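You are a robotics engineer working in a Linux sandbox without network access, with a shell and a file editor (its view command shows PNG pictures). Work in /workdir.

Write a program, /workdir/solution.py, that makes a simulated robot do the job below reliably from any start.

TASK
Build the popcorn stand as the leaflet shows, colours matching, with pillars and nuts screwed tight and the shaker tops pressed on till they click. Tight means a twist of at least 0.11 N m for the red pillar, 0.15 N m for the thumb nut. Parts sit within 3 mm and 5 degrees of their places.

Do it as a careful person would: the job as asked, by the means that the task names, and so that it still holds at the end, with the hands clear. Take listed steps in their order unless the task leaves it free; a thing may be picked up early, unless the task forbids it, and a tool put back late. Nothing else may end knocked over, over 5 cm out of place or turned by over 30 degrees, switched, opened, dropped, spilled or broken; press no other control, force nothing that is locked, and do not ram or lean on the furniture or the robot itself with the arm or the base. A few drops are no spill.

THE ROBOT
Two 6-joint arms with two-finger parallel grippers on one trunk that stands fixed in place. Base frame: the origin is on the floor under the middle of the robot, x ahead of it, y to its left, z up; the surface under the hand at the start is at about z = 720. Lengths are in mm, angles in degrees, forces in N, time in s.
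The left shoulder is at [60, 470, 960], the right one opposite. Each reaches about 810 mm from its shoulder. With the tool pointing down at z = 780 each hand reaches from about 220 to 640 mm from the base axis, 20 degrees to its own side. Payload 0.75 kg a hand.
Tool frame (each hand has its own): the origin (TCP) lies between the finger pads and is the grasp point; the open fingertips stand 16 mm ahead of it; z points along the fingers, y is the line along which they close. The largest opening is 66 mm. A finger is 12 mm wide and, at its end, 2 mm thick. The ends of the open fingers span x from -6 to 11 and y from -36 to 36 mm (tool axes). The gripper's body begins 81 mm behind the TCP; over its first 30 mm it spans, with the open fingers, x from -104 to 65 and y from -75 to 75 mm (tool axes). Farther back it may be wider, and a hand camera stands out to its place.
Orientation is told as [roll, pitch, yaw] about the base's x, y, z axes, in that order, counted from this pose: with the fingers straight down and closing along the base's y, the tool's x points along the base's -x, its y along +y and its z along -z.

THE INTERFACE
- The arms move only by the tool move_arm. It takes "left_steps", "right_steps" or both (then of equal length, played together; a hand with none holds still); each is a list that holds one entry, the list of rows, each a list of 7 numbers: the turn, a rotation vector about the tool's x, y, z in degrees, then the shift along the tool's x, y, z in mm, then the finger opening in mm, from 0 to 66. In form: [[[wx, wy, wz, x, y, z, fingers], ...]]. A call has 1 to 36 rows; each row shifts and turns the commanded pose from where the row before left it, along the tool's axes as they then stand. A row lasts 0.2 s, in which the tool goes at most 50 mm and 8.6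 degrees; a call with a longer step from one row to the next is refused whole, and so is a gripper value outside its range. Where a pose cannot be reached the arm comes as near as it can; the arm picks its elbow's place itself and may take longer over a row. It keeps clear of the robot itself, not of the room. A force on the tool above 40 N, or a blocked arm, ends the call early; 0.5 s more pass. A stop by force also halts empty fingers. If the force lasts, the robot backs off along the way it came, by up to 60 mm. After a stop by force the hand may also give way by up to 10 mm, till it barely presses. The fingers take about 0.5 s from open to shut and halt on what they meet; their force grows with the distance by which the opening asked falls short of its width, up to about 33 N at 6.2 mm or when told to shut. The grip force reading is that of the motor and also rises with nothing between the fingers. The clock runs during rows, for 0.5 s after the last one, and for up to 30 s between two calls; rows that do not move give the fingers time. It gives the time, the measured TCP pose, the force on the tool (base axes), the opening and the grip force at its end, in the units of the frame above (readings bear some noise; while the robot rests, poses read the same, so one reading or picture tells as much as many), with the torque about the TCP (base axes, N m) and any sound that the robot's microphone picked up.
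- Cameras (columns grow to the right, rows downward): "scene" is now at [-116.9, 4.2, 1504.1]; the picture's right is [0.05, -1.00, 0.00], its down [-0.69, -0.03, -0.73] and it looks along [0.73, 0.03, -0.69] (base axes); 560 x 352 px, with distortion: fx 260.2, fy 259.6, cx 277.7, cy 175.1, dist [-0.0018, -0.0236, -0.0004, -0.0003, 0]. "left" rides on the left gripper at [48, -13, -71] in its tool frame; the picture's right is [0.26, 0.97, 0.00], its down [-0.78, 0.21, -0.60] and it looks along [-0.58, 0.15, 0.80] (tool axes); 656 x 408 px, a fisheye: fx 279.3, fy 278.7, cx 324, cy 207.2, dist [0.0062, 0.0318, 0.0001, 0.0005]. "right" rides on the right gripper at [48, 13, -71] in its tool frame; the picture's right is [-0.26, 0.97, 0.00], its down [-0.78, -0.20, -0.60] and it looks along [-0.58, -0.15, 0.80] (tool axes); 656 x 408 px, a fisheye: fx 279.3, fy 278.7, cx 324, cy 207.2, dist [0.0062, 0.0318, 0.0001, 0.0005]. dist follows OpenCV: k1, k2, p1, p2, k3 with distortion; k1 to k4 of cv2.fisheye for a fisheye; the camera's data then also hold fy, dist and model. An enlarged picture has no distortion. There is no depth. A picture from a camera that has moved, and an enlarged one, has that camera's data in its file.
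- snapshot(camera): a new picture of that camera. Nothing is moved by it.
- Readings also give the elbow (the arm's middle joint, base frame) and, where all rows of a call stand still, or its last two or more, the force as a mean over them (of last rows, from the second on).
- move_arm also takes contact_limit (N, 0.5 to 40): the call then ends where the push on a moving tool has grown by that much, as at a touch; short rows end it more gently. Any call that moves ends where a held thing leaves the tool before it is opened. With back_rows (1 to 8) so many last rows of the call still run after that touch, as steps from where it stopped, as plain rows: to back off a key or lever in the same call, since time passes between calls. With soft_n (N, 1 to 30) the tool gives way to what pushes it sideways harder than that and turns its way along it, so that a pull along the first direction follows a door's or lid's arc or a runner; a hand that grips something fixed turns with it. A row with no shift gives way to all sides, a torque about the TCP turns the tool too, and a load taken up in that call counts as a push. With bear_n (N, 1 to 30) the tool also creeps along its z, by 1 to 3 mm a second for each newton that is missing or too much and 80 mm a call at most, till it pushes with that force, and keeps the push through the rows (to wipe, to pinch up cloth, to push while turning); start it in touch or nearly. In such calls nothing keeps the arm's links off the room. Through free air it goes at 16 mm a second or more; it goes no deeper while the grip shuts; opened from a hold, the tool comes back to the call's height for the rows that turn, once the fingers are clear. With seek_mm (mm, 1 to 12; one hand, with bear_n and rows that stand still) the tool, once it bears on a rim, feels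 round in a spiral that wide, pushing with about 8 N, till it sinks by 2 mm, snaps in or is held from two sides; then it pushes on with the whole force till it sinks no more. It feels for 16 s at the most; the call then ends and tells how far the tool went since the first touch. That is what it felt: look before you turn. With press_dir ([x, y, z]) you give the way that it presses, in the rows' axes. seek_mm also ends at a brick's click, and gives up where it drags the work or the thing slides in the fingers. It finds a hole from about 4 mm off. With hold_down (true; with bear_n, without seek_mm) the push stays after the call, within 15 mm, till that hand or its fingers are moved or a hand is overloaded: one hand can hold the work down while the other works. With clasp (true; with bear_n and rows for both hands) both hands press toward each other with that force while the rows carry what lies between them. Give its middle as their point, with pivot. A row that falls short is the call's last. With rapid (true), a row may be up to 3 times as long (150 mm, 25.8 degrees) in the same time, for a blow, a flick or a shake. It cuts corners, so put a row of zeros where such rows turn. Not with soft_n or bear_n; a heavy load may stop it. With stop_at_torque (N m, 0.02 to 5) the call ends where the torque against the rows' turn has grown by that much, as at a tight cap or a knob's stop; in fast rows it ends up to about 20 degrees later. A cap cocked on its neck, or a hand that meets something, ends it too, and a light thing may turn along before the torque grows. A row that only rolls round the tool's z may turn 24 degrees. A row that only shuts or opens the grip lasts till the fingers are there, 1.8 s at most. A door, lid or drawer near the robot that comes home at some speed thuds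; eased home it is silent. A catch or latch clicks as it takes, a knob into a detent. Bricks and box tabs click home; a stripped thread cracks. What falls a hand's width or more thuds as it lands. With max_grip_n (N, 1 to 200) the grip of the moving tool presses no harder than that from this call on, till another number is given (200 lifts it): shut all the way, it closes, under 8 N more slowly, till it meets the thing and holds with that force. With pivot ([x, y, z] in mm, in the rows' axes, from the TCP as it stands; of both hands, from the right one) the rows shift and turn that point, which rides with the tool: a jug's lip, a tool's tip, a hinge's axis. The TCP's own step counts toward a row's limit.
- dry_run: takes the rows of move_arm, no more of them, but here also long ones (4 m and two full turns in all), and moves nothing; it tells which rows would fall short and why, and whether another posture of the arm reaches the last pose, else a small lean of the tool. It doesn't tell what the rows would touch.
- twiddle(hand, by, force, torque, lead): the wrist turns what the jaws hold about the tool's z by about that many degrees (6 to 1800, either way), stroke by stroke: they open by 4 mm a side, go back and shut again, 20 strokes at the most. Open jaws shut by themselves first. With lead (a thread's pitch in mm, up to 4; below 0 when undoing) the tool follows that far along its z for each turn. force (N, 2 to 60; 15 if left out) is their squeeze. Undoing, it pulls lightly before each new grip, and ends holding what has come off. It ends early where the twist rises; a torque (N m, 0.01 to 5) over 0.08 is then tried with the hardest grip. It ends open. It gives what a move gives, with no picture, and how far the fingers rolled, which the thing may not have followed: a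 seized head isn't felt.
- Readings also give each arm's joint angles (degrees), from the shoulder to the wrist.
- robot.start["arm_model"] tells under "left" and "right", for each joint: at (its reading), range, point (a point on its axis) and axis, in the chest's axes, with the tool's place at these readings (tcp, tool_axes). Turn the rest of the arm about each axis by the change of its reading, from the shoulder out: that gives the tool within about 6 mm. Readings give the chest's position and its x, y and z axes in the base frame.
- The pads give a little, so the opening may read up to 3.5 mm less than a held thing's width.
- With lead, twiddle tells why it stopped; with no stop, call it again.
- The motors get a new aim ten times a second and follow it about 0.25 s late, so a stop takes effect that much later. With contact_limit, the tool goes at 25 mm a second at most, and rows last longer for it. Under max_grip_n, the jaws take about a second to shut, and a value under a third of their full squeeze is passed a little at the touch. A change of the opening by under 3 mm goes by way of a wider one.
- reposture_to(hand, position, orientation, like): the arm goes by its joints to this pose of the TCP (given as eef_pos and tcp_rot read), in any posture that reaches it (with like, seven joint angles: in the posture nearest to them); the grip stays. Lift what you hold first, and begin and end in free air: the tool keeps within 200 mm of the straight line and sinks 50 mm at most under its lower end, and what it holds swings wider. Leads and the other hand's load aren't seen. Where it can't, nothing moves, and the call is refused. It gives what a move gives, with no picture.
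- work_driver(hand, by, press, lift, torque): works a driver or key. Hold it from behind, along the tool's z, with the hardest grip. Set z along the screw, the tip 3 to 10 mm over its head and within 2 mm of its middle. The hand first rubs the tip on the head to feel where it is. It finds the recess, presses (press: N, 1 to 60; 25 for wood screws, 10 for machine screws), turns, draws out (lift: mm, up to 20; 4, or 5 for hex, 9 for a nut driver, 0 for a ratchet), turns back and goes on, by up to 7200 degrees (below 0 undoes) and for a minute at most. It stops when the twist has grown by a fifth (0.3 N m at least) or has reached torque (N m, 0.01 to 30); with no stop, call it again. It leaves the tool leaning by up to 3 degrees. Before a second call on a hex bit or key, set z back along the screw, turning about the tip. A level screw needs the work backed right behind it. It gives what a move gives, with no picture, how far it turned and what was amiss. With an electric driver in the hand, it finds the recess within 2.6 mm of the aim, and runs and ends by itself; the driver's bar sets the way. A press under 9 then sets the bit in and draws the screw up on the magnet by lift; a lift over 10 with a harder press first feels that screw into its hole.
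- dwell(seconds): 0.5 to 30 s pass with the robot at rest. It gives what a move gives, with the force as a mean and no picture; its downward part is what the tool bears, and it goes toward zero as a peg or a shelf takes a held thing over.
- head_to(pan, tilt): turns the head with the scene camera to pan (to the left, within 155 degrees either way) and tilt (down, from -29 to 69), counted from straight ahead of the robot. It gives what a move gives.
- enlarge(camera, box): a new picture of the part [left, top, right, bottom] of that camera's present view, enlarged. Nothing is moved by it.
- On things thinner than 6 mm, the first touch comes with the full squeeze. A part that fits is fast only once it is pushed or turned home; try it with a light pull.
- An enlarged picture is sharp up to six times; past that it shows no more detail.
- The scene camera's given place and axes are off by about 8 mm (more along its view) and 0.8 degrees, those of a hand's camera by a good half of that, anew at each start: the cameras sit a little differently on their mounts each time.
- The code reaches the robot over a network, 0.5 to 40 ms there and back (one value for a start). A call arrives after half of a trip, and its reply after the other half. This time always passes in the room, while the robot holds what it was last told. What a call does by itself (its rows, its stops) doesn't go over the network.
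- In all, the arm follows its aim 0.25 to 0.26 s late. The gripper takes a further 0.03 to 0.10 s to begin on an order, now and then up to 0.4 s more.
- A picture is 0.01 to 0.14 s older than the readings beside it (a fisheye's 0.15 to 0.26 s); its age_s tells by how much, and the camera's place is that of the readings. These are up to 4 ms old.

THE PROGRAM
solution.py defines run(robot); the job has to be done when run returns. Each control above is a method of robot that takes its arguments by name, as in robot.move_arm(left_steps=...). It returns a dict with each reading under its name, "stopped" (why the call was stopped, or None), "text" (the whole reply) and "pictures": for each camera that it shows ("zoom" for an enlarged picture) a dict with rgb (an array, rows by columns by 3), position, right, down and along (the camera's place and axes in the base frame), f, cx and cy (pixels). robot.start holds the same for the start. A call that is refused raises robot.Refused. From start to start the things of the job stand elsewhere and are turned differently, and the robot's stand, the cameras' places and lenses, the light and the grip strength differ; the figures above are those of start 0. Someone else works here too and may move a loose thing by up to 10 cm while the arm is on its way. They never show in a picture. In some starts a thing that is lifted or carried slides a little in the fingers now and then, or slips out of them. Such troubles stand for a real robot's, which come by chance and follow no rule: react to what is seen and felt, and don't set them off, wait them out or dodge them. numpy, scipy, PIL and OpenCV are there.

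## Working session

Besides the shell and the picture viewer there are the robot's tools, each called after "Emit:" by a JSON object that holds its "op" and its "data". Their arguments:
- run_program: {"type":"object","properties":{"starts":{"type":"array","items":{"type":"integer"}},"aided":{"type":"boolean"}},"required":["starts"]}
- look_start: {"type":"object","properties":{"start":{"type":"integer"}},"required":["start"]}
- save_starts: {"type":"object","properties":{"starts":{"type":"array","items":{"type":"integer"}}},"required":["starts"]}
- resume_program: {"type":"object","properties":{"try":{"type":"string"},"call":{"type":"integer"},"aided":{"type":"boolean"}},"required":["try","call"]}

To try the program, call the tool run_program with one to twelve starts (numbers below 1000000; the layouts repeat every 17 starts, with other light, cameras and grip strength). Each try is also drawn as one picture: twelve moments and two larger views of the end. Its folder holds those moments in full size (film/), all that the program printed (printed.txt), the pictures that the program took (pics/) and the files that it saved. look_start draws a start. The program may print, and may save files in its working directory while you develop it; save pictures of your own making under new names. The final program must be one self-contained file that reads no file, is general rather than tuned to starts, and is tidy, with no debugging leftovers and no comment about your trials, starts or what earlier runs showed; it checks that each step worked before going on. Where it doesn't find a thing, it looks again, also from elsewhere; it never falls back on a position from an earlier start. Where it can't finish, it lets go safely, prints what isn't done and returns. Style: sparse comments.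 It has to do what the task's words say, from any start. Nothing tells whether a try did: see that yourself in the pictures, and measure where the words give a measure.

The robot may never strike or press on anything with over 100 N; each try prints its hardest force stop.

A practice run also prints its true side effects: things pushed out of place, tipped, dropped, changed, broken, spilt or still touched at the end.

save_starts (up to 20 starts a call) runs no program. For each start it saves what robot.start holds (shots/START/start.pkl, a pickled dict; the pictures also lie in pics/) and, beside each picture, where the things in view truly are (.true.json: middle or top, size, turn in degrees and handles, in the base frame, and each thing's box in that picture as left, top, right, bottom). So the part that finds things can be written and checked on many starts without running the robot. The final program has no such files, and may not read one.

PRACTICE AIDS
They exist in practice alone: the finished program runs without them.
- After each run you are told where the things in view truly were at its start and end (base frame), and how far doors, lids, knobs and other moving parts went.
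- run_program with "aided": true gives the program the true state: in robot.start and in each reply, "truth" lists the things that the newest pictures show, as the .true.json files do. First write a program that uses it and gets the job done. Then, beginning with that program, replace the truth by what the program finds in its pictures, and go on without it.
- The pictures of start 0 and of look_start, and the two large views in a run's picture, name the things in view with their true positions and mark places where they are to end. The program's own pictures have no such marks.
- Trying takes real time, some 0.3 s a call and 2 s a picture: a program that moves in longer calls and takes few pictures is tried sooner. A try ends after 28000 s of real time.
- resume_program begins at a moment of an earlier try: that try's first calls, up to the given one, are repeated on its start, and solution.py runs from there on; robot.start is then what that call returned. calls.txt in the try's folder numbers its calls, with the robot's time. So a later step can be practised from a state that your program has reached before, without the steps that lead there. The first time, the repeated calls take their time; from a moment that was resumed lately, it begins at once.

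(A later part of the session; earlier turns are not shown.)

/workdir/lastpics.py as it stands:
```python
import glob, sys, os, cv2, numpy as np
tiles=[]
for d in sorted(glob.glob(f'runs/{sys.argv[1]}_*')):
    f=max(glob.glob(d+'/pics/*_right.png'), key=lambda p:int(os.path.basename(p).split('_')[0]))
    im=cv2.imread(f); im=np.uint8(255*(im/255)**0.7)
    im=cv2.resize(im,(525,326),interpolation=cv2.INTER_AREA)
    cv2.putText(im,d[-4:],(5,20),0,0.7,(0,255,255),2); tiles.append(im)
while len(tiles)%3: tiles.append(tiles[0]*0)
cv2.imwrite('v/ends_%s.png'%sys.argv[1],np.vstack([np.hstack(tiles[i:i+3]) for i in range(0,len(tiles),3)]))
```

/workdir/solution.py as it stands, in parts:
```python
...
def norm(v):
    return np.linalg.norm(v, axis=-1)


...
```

Emit:
{"op": "run_program", "data": {"starts": [1132,1133,1134,1135,1136,1137,1138,1140,1145,1148], "aided": false}}

```text
start 1132: the program ran to its end; ended at 1718 s after 1444 calls; force stops 0; side effects: none; picture: runs/062_start1132/film.png
truly, at the start (base frame, mm): popcorn stand base middle [557.0, -3.0, 736.0], turned -90.0 degrees; tub rack middle [558.0, 295.0, 749.0], turned -90.0 degrees; popcorn sign middle [658.0, 295.0, 775.0], turned -90.0 degrees; blue striped popcorn tub middle [475.0, -190.0, 772.0], turned -74.0 degrees; salt shaker middle [738.0, -484.0, 753.0], turned -66.0 degrees; yellow striped popcorn tub middle [426.0, -296.0, 772.0], turned -161.0 degrees; cheese shaker middle [607.0, -374.0, 762.0], turned -94.0 degrees; red striped popcorn tub middle [763.0, -291.0, 763.0], turned 78.0 degrees; chilli shaker middle [631.0, -176.0, 762.0], turned 11.0 degrees; red pillar middle [364.0, 216.0, 751.0], turned 116.0 degrees; thumb nut middle [356.0, 95.0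, 730.0], turned 16.0 degrees; red pillar middle [465.0, 270.0, 760.0], turned -97.0 degrees; thumb nut middle [463.0, 348.0, 739.0], turned 89.0 degrees; blue shaker top middle [561.0, -447.0, 733.0], turned 44.0 degrees; yellow shaker top middle [338.0, -367.0, 728.0], turned 17.0 degrees; red shaker top middle [354.0, -173.0, 728.0], turned 76.0 degrees
truly, at the end (base frame, mm): popcorn stand base middle [325.0, -13.0, 736.0], turned -90.0 degrees; tub rack middle [354.0, -13.0, 788.0], turned -90.0 degrees; popcorn sign middle [388.0, -13.0, 820.0], turned -89.0 degrees; blue striped popcorn tub middle [346.0, 52.0, 783.0], turned -94.0 degrees; salt shaker middle [272.0, 54.0, 765.0], turned 94.0 degrees; yellow striped popcorn tub middle [347.0, -12.0, 783.0], turned -72.0 degrees; cheese shaker middle [272.0, -12.0, 765.0], turned 137.0 degrees; red striped popcorn tub middle [347.0, -78.0, 783.0], turned 31.0 degrees; chilli shaker middle [273.0, -78.0, 765.0], turned -39.0 degrees; red pillar middle [348.0, -131.0, 771.0], turned -83.0 degrees; thumb nut middle [348.0, -131.0, 802.0], turned -153.0 degrees; thumb nut middle [346.0, 107.0, 802.0], turned 63.0 degrees; blue shaker top middle [272.0, 54.0, 796.0], turned 157.0 degrees; yellow shaker top middle [272.0, -12.0, 796.0], turned 88.0 degrees; red shaker top middle [273.0, -78.0, 796.0], turned 86.0 degrees

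start 1133: the program ran to its end; ended at 1768 s after 1417 calls; force stops 0; side effects: none; picture: runs/062_start1133/film.png
truly, at the start (base frame, mm): popcorn stand base middle [537.0, -15.0, 736.0], turned -93.0 degrees; tub rack middle [558.0, 295.0, 749.0], turned -90.0 degrees; popcorn sign middle [658.0, 295.0, 775.0], turned -90.0 degrees; blue striped popcorn tub middle [421.0, -282.0, 772.0], turned -117.0 degrees; salt shaker middle [519.0, -202.0, 762.0], turned -48.0 degrees; yellow striped popcorn tub middle [792.0, -298.0, 763.0], turned -34.0 degrees; cheese shaker middle [369.0, -365.0, 753.0], turned 103.0 degrees; red striped popcorn tub middle [599.0, -359.0, 772.0], turned -42.0 degrees; chilli shaker middle [371.0, 31.0, 753.0], turned 158.0 degrees; red pillar middle [366.0, 368.0, 732.0], turned -89.0 degrees; thumb nut middle [359.0, 221.0, 730.0], turned 14.0 degrees; red pillar middle [366.0, 424.0, 751.0], turned -80.0 degrees; thumb nut middle [474.0, 416.0, 739.0], turned -104.0 degrees; blue shaker top middle [350.0, -165.0, 728.0], turned -140.0 degrees; yellow shaker top middle [605.0, -506.0, 728.0], turned 4.0 degrees; red shaker top middle [486.0, -526.0, 728.0], turned 50.0 degrees
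truly, at the end (base frame, mm): popcorn stand base middle [322.0, -21.0, 736.0], turned -92.0 degrees; tub rack middle [352.0, -22.0, 788.0], turned -92.0 degrees; popcorn sign middle [386.0, -24.0, 820.0], turned -91.0 degrees; blue striped popcorn tub middle [347.0, 45.0, 783.0], turned -114.0 degrees; salt shaker middle [272.0, 48.0, 765.0], turned -130.0 degrees; yellow striped popcorn tub middle [344.0, -22.0, 783.0], turned -65.0 degrees; cheese shaker middle [270.0, -18.0, 765.0], turned 171.0 degrees; red striped popcorn tub middle [343.0, -87.0, 783.0], turned -4.0 degrees; chilli shaker middle [268.0, -85.0, 765.0], turned -174.0 degrees; red pillar middle [340.0, -140.0, 771.0], turned -118.0 degrees; thumb nut middle [340.0, -140.0, 802.0], turned 35.0 degrees; thumb nut middle [348.0, 98.0, 802.0], turned -164.0 degrees; blue shaker top middle [272.0, 48.0, 796.0], turned -119.0 degrees; yellow shaker top middle [270.0, -18.0, 796.0], turned 71.0 degrees; red shaker top middle [268.0, -85.0, 796.0], turned 138.0 degrees

start 1134: the program ran to its end; ended at 1669 s after 1400 calls; force stops 0; side effects: none; picture: runs/062_start1134/film.png
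truly, at the start (base frame, mm): popcorn stand base middle [445.0, -16.0, 736.0], turned 94.0 degrees; tub rack middle [558.0, 295.0, 749.0], turned -90.0 degrees; popcorn sign middle [658.0, 295.0, 775.0], turned -90.0 degrees; blue striped popcorn tub middle [777.0, -424.0, 763.0], turned -16.0 degrees; salt shaker middle [310.0, -255.0, 753.0], turned -116.0 degrees; yellow striped popcorn tub middle [582.0, -223.0, 772.0], turned -117.0 degrees; cheese shaker middle [605.0, -351.0, 762.0], turned 120.0 degrees; red striped popcorn tub middle [741.0, -245.0, 745.0], turned -73.0 degrees; chilli shaker middle [480.0, -235.0, 762.0], turned 17.0 degrees; red pillar middle [479.0, 480.0, 751.0], turned -58.0 degrees; thumb nut middle [364.0, 230.0, 730.0], turned 168.0 degrees; red pillar middle [398.0, 464.0, 751.0], turned -27.0 degrees; thumb nut middle [457.0, 280.0, 739.0], turned 32.0 degrees; blue shaker top middle [396.0, -195.0, 733.0], turned 75.0 degrees; yellow shaker top middle [626.0, -110.0, 728.0], turned -12.0 degrees; red shaker top middle [297.0, -353.0, 728.0], turned -35.0 degrees
truly, at the end (base frame, mm): popcorn stand base middle [307.0, -16.0, 736.0], turned -89.0 degrees; tub rack middle [337.0, -16.0, 788.0], turned -89.0 degrees; popcorn sign middle [371.0, -15.0, 820.0], turned -89.0 degrees; blue striped popcorn tub middle [327.0, 50.0, 783.0], turned -33.0 degrees; salt shaker middle [253.0, 50.0, 765.0], turned -25.0 degrees; yellow striped popcorn tub middle [330.0, -15.0, 783.0], turned -95.0 degrees; cheese shaker middle [255.0, -16.0, 765.0], turned 1.0 degrees; red striped popcorn tub middle [330.0, -82.0, 783.0], turned -27.0 degrees; chilli shaker middle [256.0, -83.0, 765.0], turned 99.0 degrees; thumb nut middle [332.0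, -134.0, 802.0], turned 89.0 degrees; red pillar middle [332.0, -134.0, 771.0], turned -175.0 degrees; thumb nut middle [326.0, 104.0, 802.0], turned 72.0 degrees; blue shaker top middle [253.0, 50.0, 796.0], turned 70.0 degrees; yellow shaker top middle [255.0, -16.0, 796.0], turned -140.0 degrees; red shaker top middle [256.0, -83.0, 796.0], turned -24.0 degrees

start 1135: the program ran to its end; ended at 1729 s after 1447 calls; force stops 0; side effects: none; picture: runs/062_start1135/film.png
truly, at the start (base frame, mm): popcorn stand base middle [553.0, -9.0, 736.0], turned -82.0 degrees; tub rack middle [558.0, 295.0, 749.0], turned -90.0 degrees; popcorn sign middle [658.0, 295.0, 775.0], turned -90.0 degrees; blue striped popcorn tub middle [702.0, -508.0, 763.0], turned -126.0 degrees; salt shaker middle [381.0, -122.0, 753.0], turned -134.0 degrees; yellow striped popcorn tub middle [308.0, -301.0, 763.0], turned 26.0 degrees; cheese shaker middle [744.0, -361.0, 739.0], turned -90.0 degrees; red striped popcorn tub middle [449.0, -287.0, 772.0], turned 158.0 degrees; chilli shaker middle [760.0, -283.0, 753.0], turned -120.0 degrees; red pillar middle [446.0, 449.0, 751.0], turned 72.0 degrees; thumb nut middle [375.0, 111.0, 730.0], turned 37.0 degrees; red pillar middle [385.0, 58.0, 751.0], turned 136.0 degrees; thumb nut middle [401.0, -14.0, 730.0], turned 149.0 degrees; blue shaker top middle [545.0, -307.0, 737.0], turned 121.0 degrees; yellow shaker top middle [457.0, -495.0, 728.0], turned -179.0 degrees; red shaker top middle [565.0, -517.0, 728.0], turned -51.0 degrees
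truly, at the end (base frame, mm): popcorn stand base middle [308.0, -33.0, 736.0], turned -93.0 degrees; tub rack middle [337.0, -36.0, 788.0], turned -93.0 degrees; popcorn sign middle [371.0, -38.0, 820.0], turned -93.0 degrees; blue striped popcorn tub middle [332.0, 30.0, 783.0], turned -61.0 degrees; salt shaker middle [260.0, 37.0, 765.0], turned -27.0 degrees; yellow striped popcorn tub middle [330.0, -33.0, 783.0], turned -138.0 degrees; cheese shaker middle [255.0, -29.0, 765.0], turned 125.0 degrees; red striped popcorn tub middle [325.0, -103.0, 783.0], turned -87.0 degrees; chilli shaker middle [252.0, -95.0, 765.0], turned -114.0 degrees; thumb nut middle [337.0, 84.0, 802.0], turned 47.0 degrees; red pillar middle [323.0, -153.0, 771.0], turned -48.0 degrees; thumb nut middle [323.0, -153.0, 802.0], turned -47.0 degrees; blue shaker top middle [260.0, 37.0, 796.0], turned 160.0 degrees; yellow shaker top middle [255.0, -29.0, 796.0], turned -112.0 degrees; red shaker top middle [252.0, -95.0, 796.0], turned 36.0 degrees

start 1136: the program ran to its end; ended at 1600 s after 1377 calls; force stops 0; side effects: none; picture: runs/062_start1136/film.png
truly, at the start (base frame, mm): popcorn stand base middle [557.0, -3.0, 736.0], turned -85.0 degrees; tub rack middle [558.0, 295.0, 749.0], turned -90.0 degrees; popcorn sign middle [658.0, 295.0, 775.0], turned -90.0 degrees; blue striped popcorn tub middle [789.0, -388.0, 763.0], turned -41.0 degrees; salt shaker middle [641.0, -285.0, 762.0], turned 178.0 degrees; yellow striped popcorn tub middle [632.0, -203.0, 772.0], turned 29.0 degrees; cheese shaker middle [581.0, -482.0, 753.0], turned -157.0 degrees; red striped popcorn tub middle [320.0, -306.0, 763.0], turned -126.0 degrees;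 chilli shaker middle [456.0, -209.0, 762.0], turned 2.0 degrees; red pillar middle [450.0, 479.0, 751.0], turned -1.0 degrees; thumb nut middle [395.0, 184.0, 730.0], turned -54.0 degrees; red pillar middle [363.0, 300.0, 751.0], turned 64.0 degrees; thumb nut middle [378.0, -37.0, 730.0], turned 7.0 degrees; blue shaker top middle [552.0, -411.0, 737.0], turned -33.0 degrees; yellow shaker top middle [463.0, -490.0, 728.0], turned -113.0 degrees; red shaker top middle [475.0, -313.0, 737.0], turned 103.0 degrees
truly, at the end (base frame, mm): popcorn stand base middle [312.0, -22.0, 736.0], turned -93.0 degrees; tub rack middle [341.0, -24.0, 788.0], turned -93.0 degrees; popcorn sign middle [375.0, -26.0, 820.0], turned -93.0 degrees; blue striped popcorn tub middle [337.0, 43.0, 783.0], turned 112.0 degrees; salt shaker middle [263.0, 47.0, 765.0], turned -155.0 degrees; yellow striped popcorn tub middle [333.0, -24.0, 783.0], turned 56.0 degrees; cheese shaker middle [260.0, -19.0, 765.0], turned 80.0 degrees; red striped popcorn tub middle [330.0, -89.0, 783.0], turned 1.0 degrees; chilli shaker middle [255.0, -86.0, 765.0], turned 0.0 degrees; thumb nut middle [340.0, 95.0, 802.0], turned -4.0 degrees; red pillar middle [328.0, -142.0, 771.0], turned 100.0 degrees; thumb nut middle [328.0, -142.0, 802.0], turned 123.0 degrees; blue shaker top middle [263.0, 47.0, 796.0], turned 33.0 degrees; yellow shaker top middle [260.0, -19.0, 796.0], turned -6.0 degrees; red shaker top middle [255.0, -86.0, 796.0], turned 140.0 degrees

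start 1137: the program ran to its end; ended at 1747 s after 1435 calls; force stops 0; side effects: none; picture: runs/062_start1137/film.png
truly, at the start (base frame, mm): popcorn stand base middle [553.0, -88.0, 736.0], turned -92.0 degrees; tub rack middle [556.0, 200.0, 749.0], turned -90.0 degrees; popcorn sign middle [657.0, 200.0, 775.0], turned -90.0 degrees; blue striped popcorn tub middle [724.0, -584.0, 763.0], turned -104.0 degrees; salt shaker middle [734.0, -407.0, 753.0], turned -23.0 degrees; yellow striped popcorn tub middle [285.0, -332.0, 763.0], turned 44.0 degrees; cheese shaker middle [618.0, -412.0, 762.0], turned 52.0 degrees; red striped popcorn tub middle [365.0, -312.0, 745.0], turned -56.0 degrees; chilli shaker middle [614.0, -286.0, 762.0], turned -30.0 degrees; red pillar middle [393.0, 309.0, 751.0], turned 171.0 degrees; thumb nut middle [419.0, 45.0, 730.0], turned -70.0 degrees; red pillar middle [433.0, 162.0, 760.0], turned -98.0 degrees; thumb nut middle [375.0, 98.0, 730.0], turned 117.0 degrees; blue shaker top middle [393.0, -600.0, 728.0], turned 180.0 degrees; yellow shaker top middle [522.0, -432.0, 737.0], turned -78.0 degrees; red shaker top middle [307.0, -112.0, 728.0], turned 86.0 degrees
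truly, at the end (base frame, mm): popcorn stand base middle [304.0, -28.0, 736.0], turned -99.0 degrees; tub rack middle [333.0, -33.0, 788.0], turned -99.0 degrees; popcorn sign middle [367.0, -39.0, 820.0], turned -99.0 degrees; blue striped popcorn tub middle [336.0, 33.0, 783.0], turned -33.0 degrees; salt shaker middle [262.0, 45.0, 765.0], turned -82.0 degrees; yellow striped popcorn tub middle [325.0, -32.0, 783.0], turned -155.0 degrees; cheese shaker middle [252.0, -19.0, 765.0], turned 114.0 degrees; red striped popcorn tub middle [316.0, -97.0, 783.0], turned -83.0 degrees; chilli shaker middle [242.0, -84.0, 765.0], turned 90.0 degrees; thumb nut middle [307.0, -149.0, 802.0], turned -49.0 degrees; red pillar middle [307.0, -149.0, 771.0], turned -126.0 degrees; thumb nut middle [345.0, 86.0, 802.0], turned -172.0 degrees; blue shaker top middle [262.0, 45.0, 796.0], turned -90.0 degrees; yellow shaker top middle [252.0, -19.0, 796.0], turned 4.0 degrees; red shaker top middle [242.0, -84.0, 796.0], turned 97.0 degrees

start 1138: the program ran to its end; ended at 1673 s after 1377 calls; force stops 0; side effects: none; picture: runs/062_start1138/film.png
truly, at the start (base frame, mm): popcorn stand base middle [475.0, -12.0, 736.0], turned -6.0 degrees; tub rack middle [558.0, 295.0, 749.0], turned -90.0 degrees; popcorn sign middle [658.0, 295.0, 775.0], turned -90.0 degrees; blue striped popcorn tub middle [768.0, -367.0, 763.0], turned 90.0 degrees; salt shaker middle [355.0, -338.0, 753.0], turned 32.0 degrees; yellow striped popcorn tub middle [512.0, -358.0, 772.0], turned 137.0 degrees; cheese shaker middle [447.0, -480.0, 753.0], turned -116.0 degrees; red striped popcorn tub middle [682.0, -347.0, 772.0], turned 175.0 degrees; chilli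 shaker middle [324.0, -195.0, 753.0], turned -87.0 degrees; red pillar middle [470.0, 412.0, 760.0], turned 131.0 degrees; thumb nut middle [430.0, 468.0, 730.0], turned -52.0 degrees; red pillar middle [356.0, 395.0, 732.0], turned -95.0 degrees; thumb nut middle [408.0, 162.0, 735.0], turned 114.0 degrees; blue shaker top middle [606.0, -354.0, 737.0], turned 131.0 degrees; yellow shaker top middle [622.0, -151.0, 728.0], turned 96.0 degrees; red shaker top middle [595.0, -428.0, 737.0], turned 80.0 degrees
truly, at the end (base frame, mm): popcorn stand base middle [310.0, -27.0, 736.0], turned -88.0 degrees; tub rack middle [339.0, -27.0, 788.0], turned -88.0 degrees; popcorn sign middle [373.0, -26.0, 820.0], turned -88.0 degrees; blue striped popcorn tub middle [330.0, 40.0, 783.0], turned -105.0 degrees; salt shaker middle [255.0, 37.0, 765.0], turned 154.0 degrees; yellow striped popcorn tub middle [332.0, -27.0, 783.0], turned -123.0 degrees; cheese shaker middle [257.0, -29.0, 765.0], turned 126.0 degrees; red striped popcorn tub middle [333.0, -93.0, 783.0], turned -164.0 degrees; chilli shaker middle [259.0, -95.0, 765.0], turned -94.0 degrees; thumb nut middle [328.0, 92.0, 802.0], turned -32.0 degrees; red pillar middle [336.0, -145.0, 771.0], turned -99.0 degrees; thumb nut middle [336.0, -145.0, 802.0], turned -126.0 degrees; blue shaker top middle [255.0, 37.0, 796.0], turned -166.0 degrees; yellow shaker top middle [257.0, -29.0, 796.0], turned -132.0 degrees; red shaker top middle [259.0, -95.0, 796.0], turned 143.0 degrees

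start 1140: the program ran to its end; ended at 1623 s after 1318 calls; force stops 0; side effects: none; picture: runs/062_start1140/film.png
truly, at the start (base frame, mm): popcorn stand base middle [439.0, -8.0, 736.0], turned -145.0 degrees; tub rack middle [558.0, 295.0, 749.0], turned -90.0 degrees; popcorn sign middle [658.0, 295.0, 775.0], turned -90.0 degrees; blue striped popcorn tub middle [673.0, -264.0, 772.0], turned 14.0 degrees; salt shaker middle [796.0, -381.0, 753.0], turned -94.0 degrees; yellow striped popcorn tub middle [592.0, -271.0, 772.0], turned 1.0 degrees; cheese shaker middle [500.0, -421.0, 762.0], turned -88.0 degrees; red striped popcorn tub middle [462.0, -323.0, 772.0], turned 178.0 degrees; chilli shaker middle [504.0, -195.0, 762.0], turned -59.0 degrees; red pillar middle [360.0, 204.0, 732.0], turned 104.0 degrees; thumb nut middle [461.0, 394.0, 739.0], turned 133.0 degrees; red pillar middle [357.0, 408.0, 751.0], turned -155.0 degrees; thumb nut middle [424.0, 455.0, 730.0], turned 57.0 degrees; blue shaker top middle [630.0, -475.0, 728.0], turned 58.0 degrees; yellow shaker top middle [330.0, -317.0, 728.0], turned 119.0 degrees; red shaker top middle [398.0, -227.0, 734.0], turned -81.0 degrees
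truly, at the end (base frame, mm): popcorn stand base middle [306.0, -17.0, 736.0], turned -92.0 degrees; tub rack middle [335.0, -18.0, 788.0], turned -92.0 degrees; popcorn sign middle [369.0, -20.0, 820.0], turned -92.0 degrees; blue striped popcorn tub middle [330.0, 48.0, 783.0], turned 61.0 degrees; salt shaker middle [256.0, 52.0, 765.0], turned 104.0 degrees; yellow striped popcorn tub middle [327.0, -19.0, 783.0], turned 51.0 degrees; cheese shaker middle [253.0, -14.0, 765.0], turned -21.0 degrees; red striped popcorn tub middle [324.0, -84.0, 783.0], turned -145.0 degrees; chilli shaker middle [250.0, -80.0, 765.0], turned 10.0 degrees; red pillar middle [323.0, -136.0, 771.0], turned 18.0 degrees; thumb nut middle [323.0, -136.0, 802.0], turned 177.0 degrees; thumb nut middle [332.0, 101.0, 802.0], turned 74.0 degrees; blue shaker top middle [256.0, 52.0, 796.0], turned 127.0 degrees; yellow shaker top middle [253.0, -14.0, 796.0], turned 166.0 degrees; red shaker top middle [250.0, -80.0, 796.0], turned -23.0 degrees

start 1145: the program ran to its end; ended at 1865 s after 1480 calls; force stops 0; side effects: none; picture: runs/062_start1145/film.png
truly, at the start (base frame, mm): popcorn stand base middle [450.0, 17.0, 736.0], turned 180.0 degrees; tub rack middle [558.0, 295.0, 749.0], turned -90.0 degrees; popcorn sign middle [658.0, 295.0, 775.0], turned -90.0 degrees; blue striped popcorn tub middle [639.0, -195.0, 772.0], turned -93.0 degrees; salt shaker middle [366.0, -127.0, 753.0], turned -133.0 degrees; yellow striped popcorn tub middle [299.0, -349.0, 763.0], turned 86.0 degrees; cheese shaker middle [646.0, -355.0, 762.0], turned 138.0 degrees; red striped popcorn tub middle [480.0, -420.0, 772.0], turned 82.0 degrees; chilli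 shaker middle [786.0, -308.0, 753.0], turned -41.0 degrees; red pillar middle [478.0, 176.0, 760.0], turned 173.0 degrees; thumb nut middle [417.0, 460.0, 730.0], turned 39.0 degrees; red pillar middle [640.0, 133.0, 751.0], turned -56.0 degrees; blue shaker top middle [651.0, -499.0, 728.0], turned 71.0 degrees; yellow shaker top middle [650.0, -77.0, 728.0], turned -167.0 degrees; red shaker top middle [344.0, -244.0, 728.0], turned -142.0 degrees; grey parts board middle [550.0, 295.0, 733.0], turned -90.0 degrees
truly, at the end (base frame, mm): popcorn stand base middle [306.0, -35.0, 736.0], turned -93.0 degrees; tub rack middle [336.0, -37.0, 788.0], turned -93.0 degrees; popcorn sign middle [370.0, -40.0, 820.0], turned -94.0 degrees; blue striped popcorn tub middle [332.0, 28.0, 783.0], turned -62.0 degrees; salt shaker middle [257.0, 34.0, 765.0], turned 123.0 degrees; yellow striped popcorn tub middle [328.0, -35.0, 783.0], turned 5.0 degrees; cheese shaker middle [253.0, -31.0, 765.0], turned 177.0 degrees; red striped popcorn tub middle [324.0, -104.0, 783.0], turned 122.0 degrees; chilli shaker middle [249.0, -97.0, 765.0], turned -49.0 degrees; thumb nut middle [335.0, 82.0, 802.0], turned 74.0 degrees; red pillar middle [321.0, -155.0, 771.0], turned -96.0 degrees; thumb nut middle [321.0, -155.0, 802.0], turned -107.0 degrees; blue shaker top middle [257.0, 34.0, 796.0], turned 153.0 degrees; yellow shaker top middle [253.0, -31.0, 796.0], turned 165.0 degrees; red shaker top middle [249.0, -97.0, 796.0], turned -58.0 degrees

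start 1148: the program ran to its end; ended at 1655 s after 1391 calls; force stops 0; side effects: none; picture: runs/062_start1148/film.png
truly, at the start (base frame, mm): popcorn stand base middle [443.0, 8.0, 736.0], turned -175.0 degrees; tub rack middle [558.0, 295.0, 749.0], turned -90.0 degrees; popcorn sign middle [658.0, 295.0, 775.0], turned -90.0 degrees; blue striped popcorn tub middle [496.0, -393.0, 772.0], turned -20.0 degrees; salt shaker middle [557.0, -501.0, 753.0], turned 16.0 degrees; yellow striped popcorn tub middle [624.0, -186.0, 772.0], turned 30.0 degrees; cheese shaker middle [365.0, -141.0, 753.0], turned 165.0 degrees; red striped popcorn tub middle [781.0, -267.0, 763.0], turned 177.0 degrees; chilli shaker middle [632.0, 44.0, 753.0], turned 61.0 degrees; red pillar middle [365.0, 265.0, 732.0], turned -93.0 degrees; thumb nut middle [377.0, 170.0, 730.0], turned -95.0 degrees; red pillar middle [430.0, 422.0, 760.0], turned 58.0 degrees; thumb nut middle [450.0, 237.0, 739.0], turned -27.0 degrees; blue shaker top middle [453.0, -147.0, 728.0], turned -169.0 degrees; yellow shaker top middle [471.0, -207.0, 737.0], turned 93.0 degrees; red shaker top middle [403.0, -300.0, 735.0], turned 116.0 degrees
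truly, at the end (base frame, mm): popcorn stand base middle [320.0, -36.0, 736.0], turned -96.0 degrees; tub rack middle [350.0, -39.0, 788.0], turned -97.0 degrees; popcorn sign middle [384.0, -44.0, 820.0], turned -96.0 degrees; blue striped popcorn tub middle [350.0, 27.0, 783.0], turned 21.0 degrees; salt shaker middle [275.0, 36.0, 765.0], turned 90.0 degrees; yellow striped popcorn tub middle [342.0, -40.0, 783.0], turned 63.0 degrees; cheese shaker middle [268.0, -30.0, 765.0], turned -150.0 degrees; red striped popcorn tub middle [335.0, -104.0, 783.0], turned 51.0 degrees; chilli shaker middle [260.0, -95.0, 765.0], turned 33.0 degrees; red pillar middle [329.0, -157.0, 771.0], turned -177.0 degrees; thumb nut middle [329.0, -157.0, 802.0], turned -23.0 degrees; thumb nut middle [355.0, 80.0, 802.0], turned -57.0 degrees; blue shaker top middle [275.0, 36.0, 796.0], turned -146.0 degrees; yellow shaker top middle [268.0, -30.0, 796.0], turned 127.0 degrees; red shaker top middle [260.0, -95.0, 796.0], turned 110.0 degrees
```

```bash
cd /workdir && cmp solution.py final_062.py && echo same-file; cmp solution.py runs/062_start1132/solution.py && echo same-as-run; wc -c runs/062*/printed.txt | tail -11; python - <<'E'
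import numpy as np
# base, rack, sign, blue tub, salt, yellow tub, cheese, red tub, chilli, left nut, right nut
D={1132:[325,-13,354,-13,388,-13,346,52,272,54,347,-12,272,-12,347,-78,273,-78,346,107,348,-131],
1133:[322,-21,352,-22,386,-24,347,45,272,48,344,-22,270,-18,343,-87,268,-85,348,98,340,-140],
1134:[307,-16,337,-16,371,-15,327,50,253,50,330,-15,255,-16,330,-82,256,-83,326,104,332,-134],
1135:[308,-33,337,-36,371,-38,332,30,260,37,330,-33,255,-29,325,-103,252,-95,337,84,323,-153],
1136:[312,-22,341,-24,375,-26,337,43,263,47,333,-24,260,-19,330,-89,255,-86,340,95,328,-142],
1137:[304,-28,333,-33,367,-39,336,33,262,45,325,-32,252,-19,316,-97,242,-84,345,86,307,-149],
1138:[310,-27,339,-27,373,-26,330,40,255,37,332,-27,257,-29,333,-93,259,-95,328,92,336,-145],
1140:[306,-17,335,-18,369,-20,330,48,256,52,327,-19,253,-14,324,-84,250,-80,332,101,323,-136],
1145:[306,-35,336,-37,370,-40,332,28,257,34,328,-35,253,-31,324,-104,249,-97,335,82,321,-155],
1148:[320,-36,350,-39,384,-44,350,27,275,36,342,-40,268,-30,335,-104,260,-95,355,80,329,-157]}
N='base rack sign btub salt ytub cheese rtub chilli lnut rnut'.split()
S=np.array([[0,0],[0,30],[0,64],[-66,22],[-66,-53],[0,22],[0,-53],[66,22],[66,-53],[-119,22],[119,22]])
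for k,v in D.items():
    P=np.array(v,float).reshape(-1,2); x=P[10]-P[9]; x/=np.linalg.norm(x); R=np.array([x,[-x[1],x[0]]])
    o=(P[[0,9,10]]-S[[0,9,10]]@R).mean(0); e=np.linalg.norm((P-o)@R.T-S,axis=1)
    print(k,'worst',N[e.argmax()],e.max().round(1),'sign',e[2].round(1))
E
python lastpics.py 062; ls v/ends_062.png
```

```text
same-file
same-as-run
0 runs/062_start1132/printed.txt
0 runs/062_start1133/printed.txt
0 runs/062_start1134/printed.txt
0 runs/062_start1135/printed.txt
0 runs/062_start1136/printed.txt
0 runs/062_start1137/printed.txt
0 runs/062_start1138/printed.txt
0 runs/062_start1140/printed.txt
0 runs/062_start1145/printed.txt
0 runs/062_start1148/printed.txt
0 total
1132 worst btub 1.8 sign 1.5
1133 worst sign 1.3 sign 1.3
1134 worst cheese 1.4 sign 0.9
1135 worst rtub 2.9 sign 1.4
1136 worst ytub 1.2 sign 1.1
1137 worst ytub 1.0 sign 0.9
1138 worst sign 1.4 sign 1.4
1140 worst ytub 1.5 sign 1.0
1145 worst rtub 1.7 sign 1.1
1148 worst ytub 1.5 sign 1.0
v/ends_062.png
```

View /workdir/v/ends_062.png

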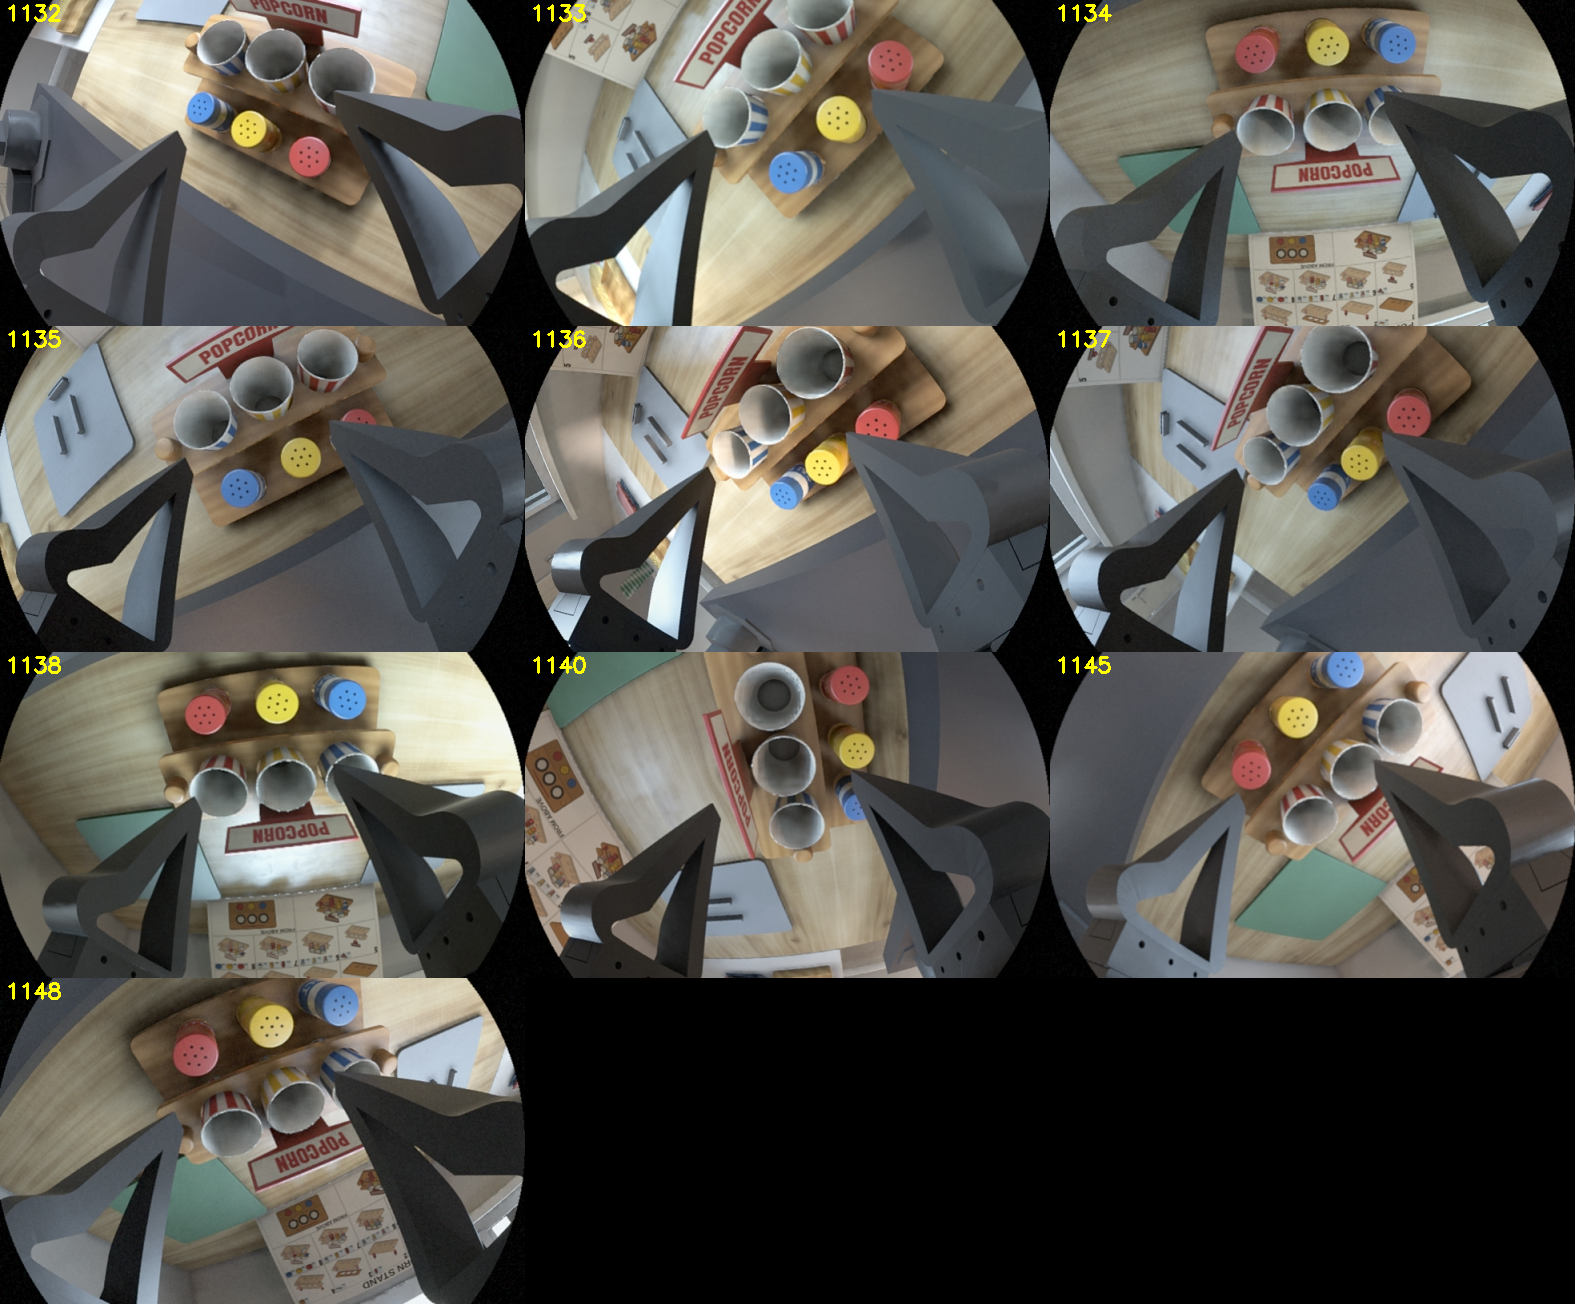

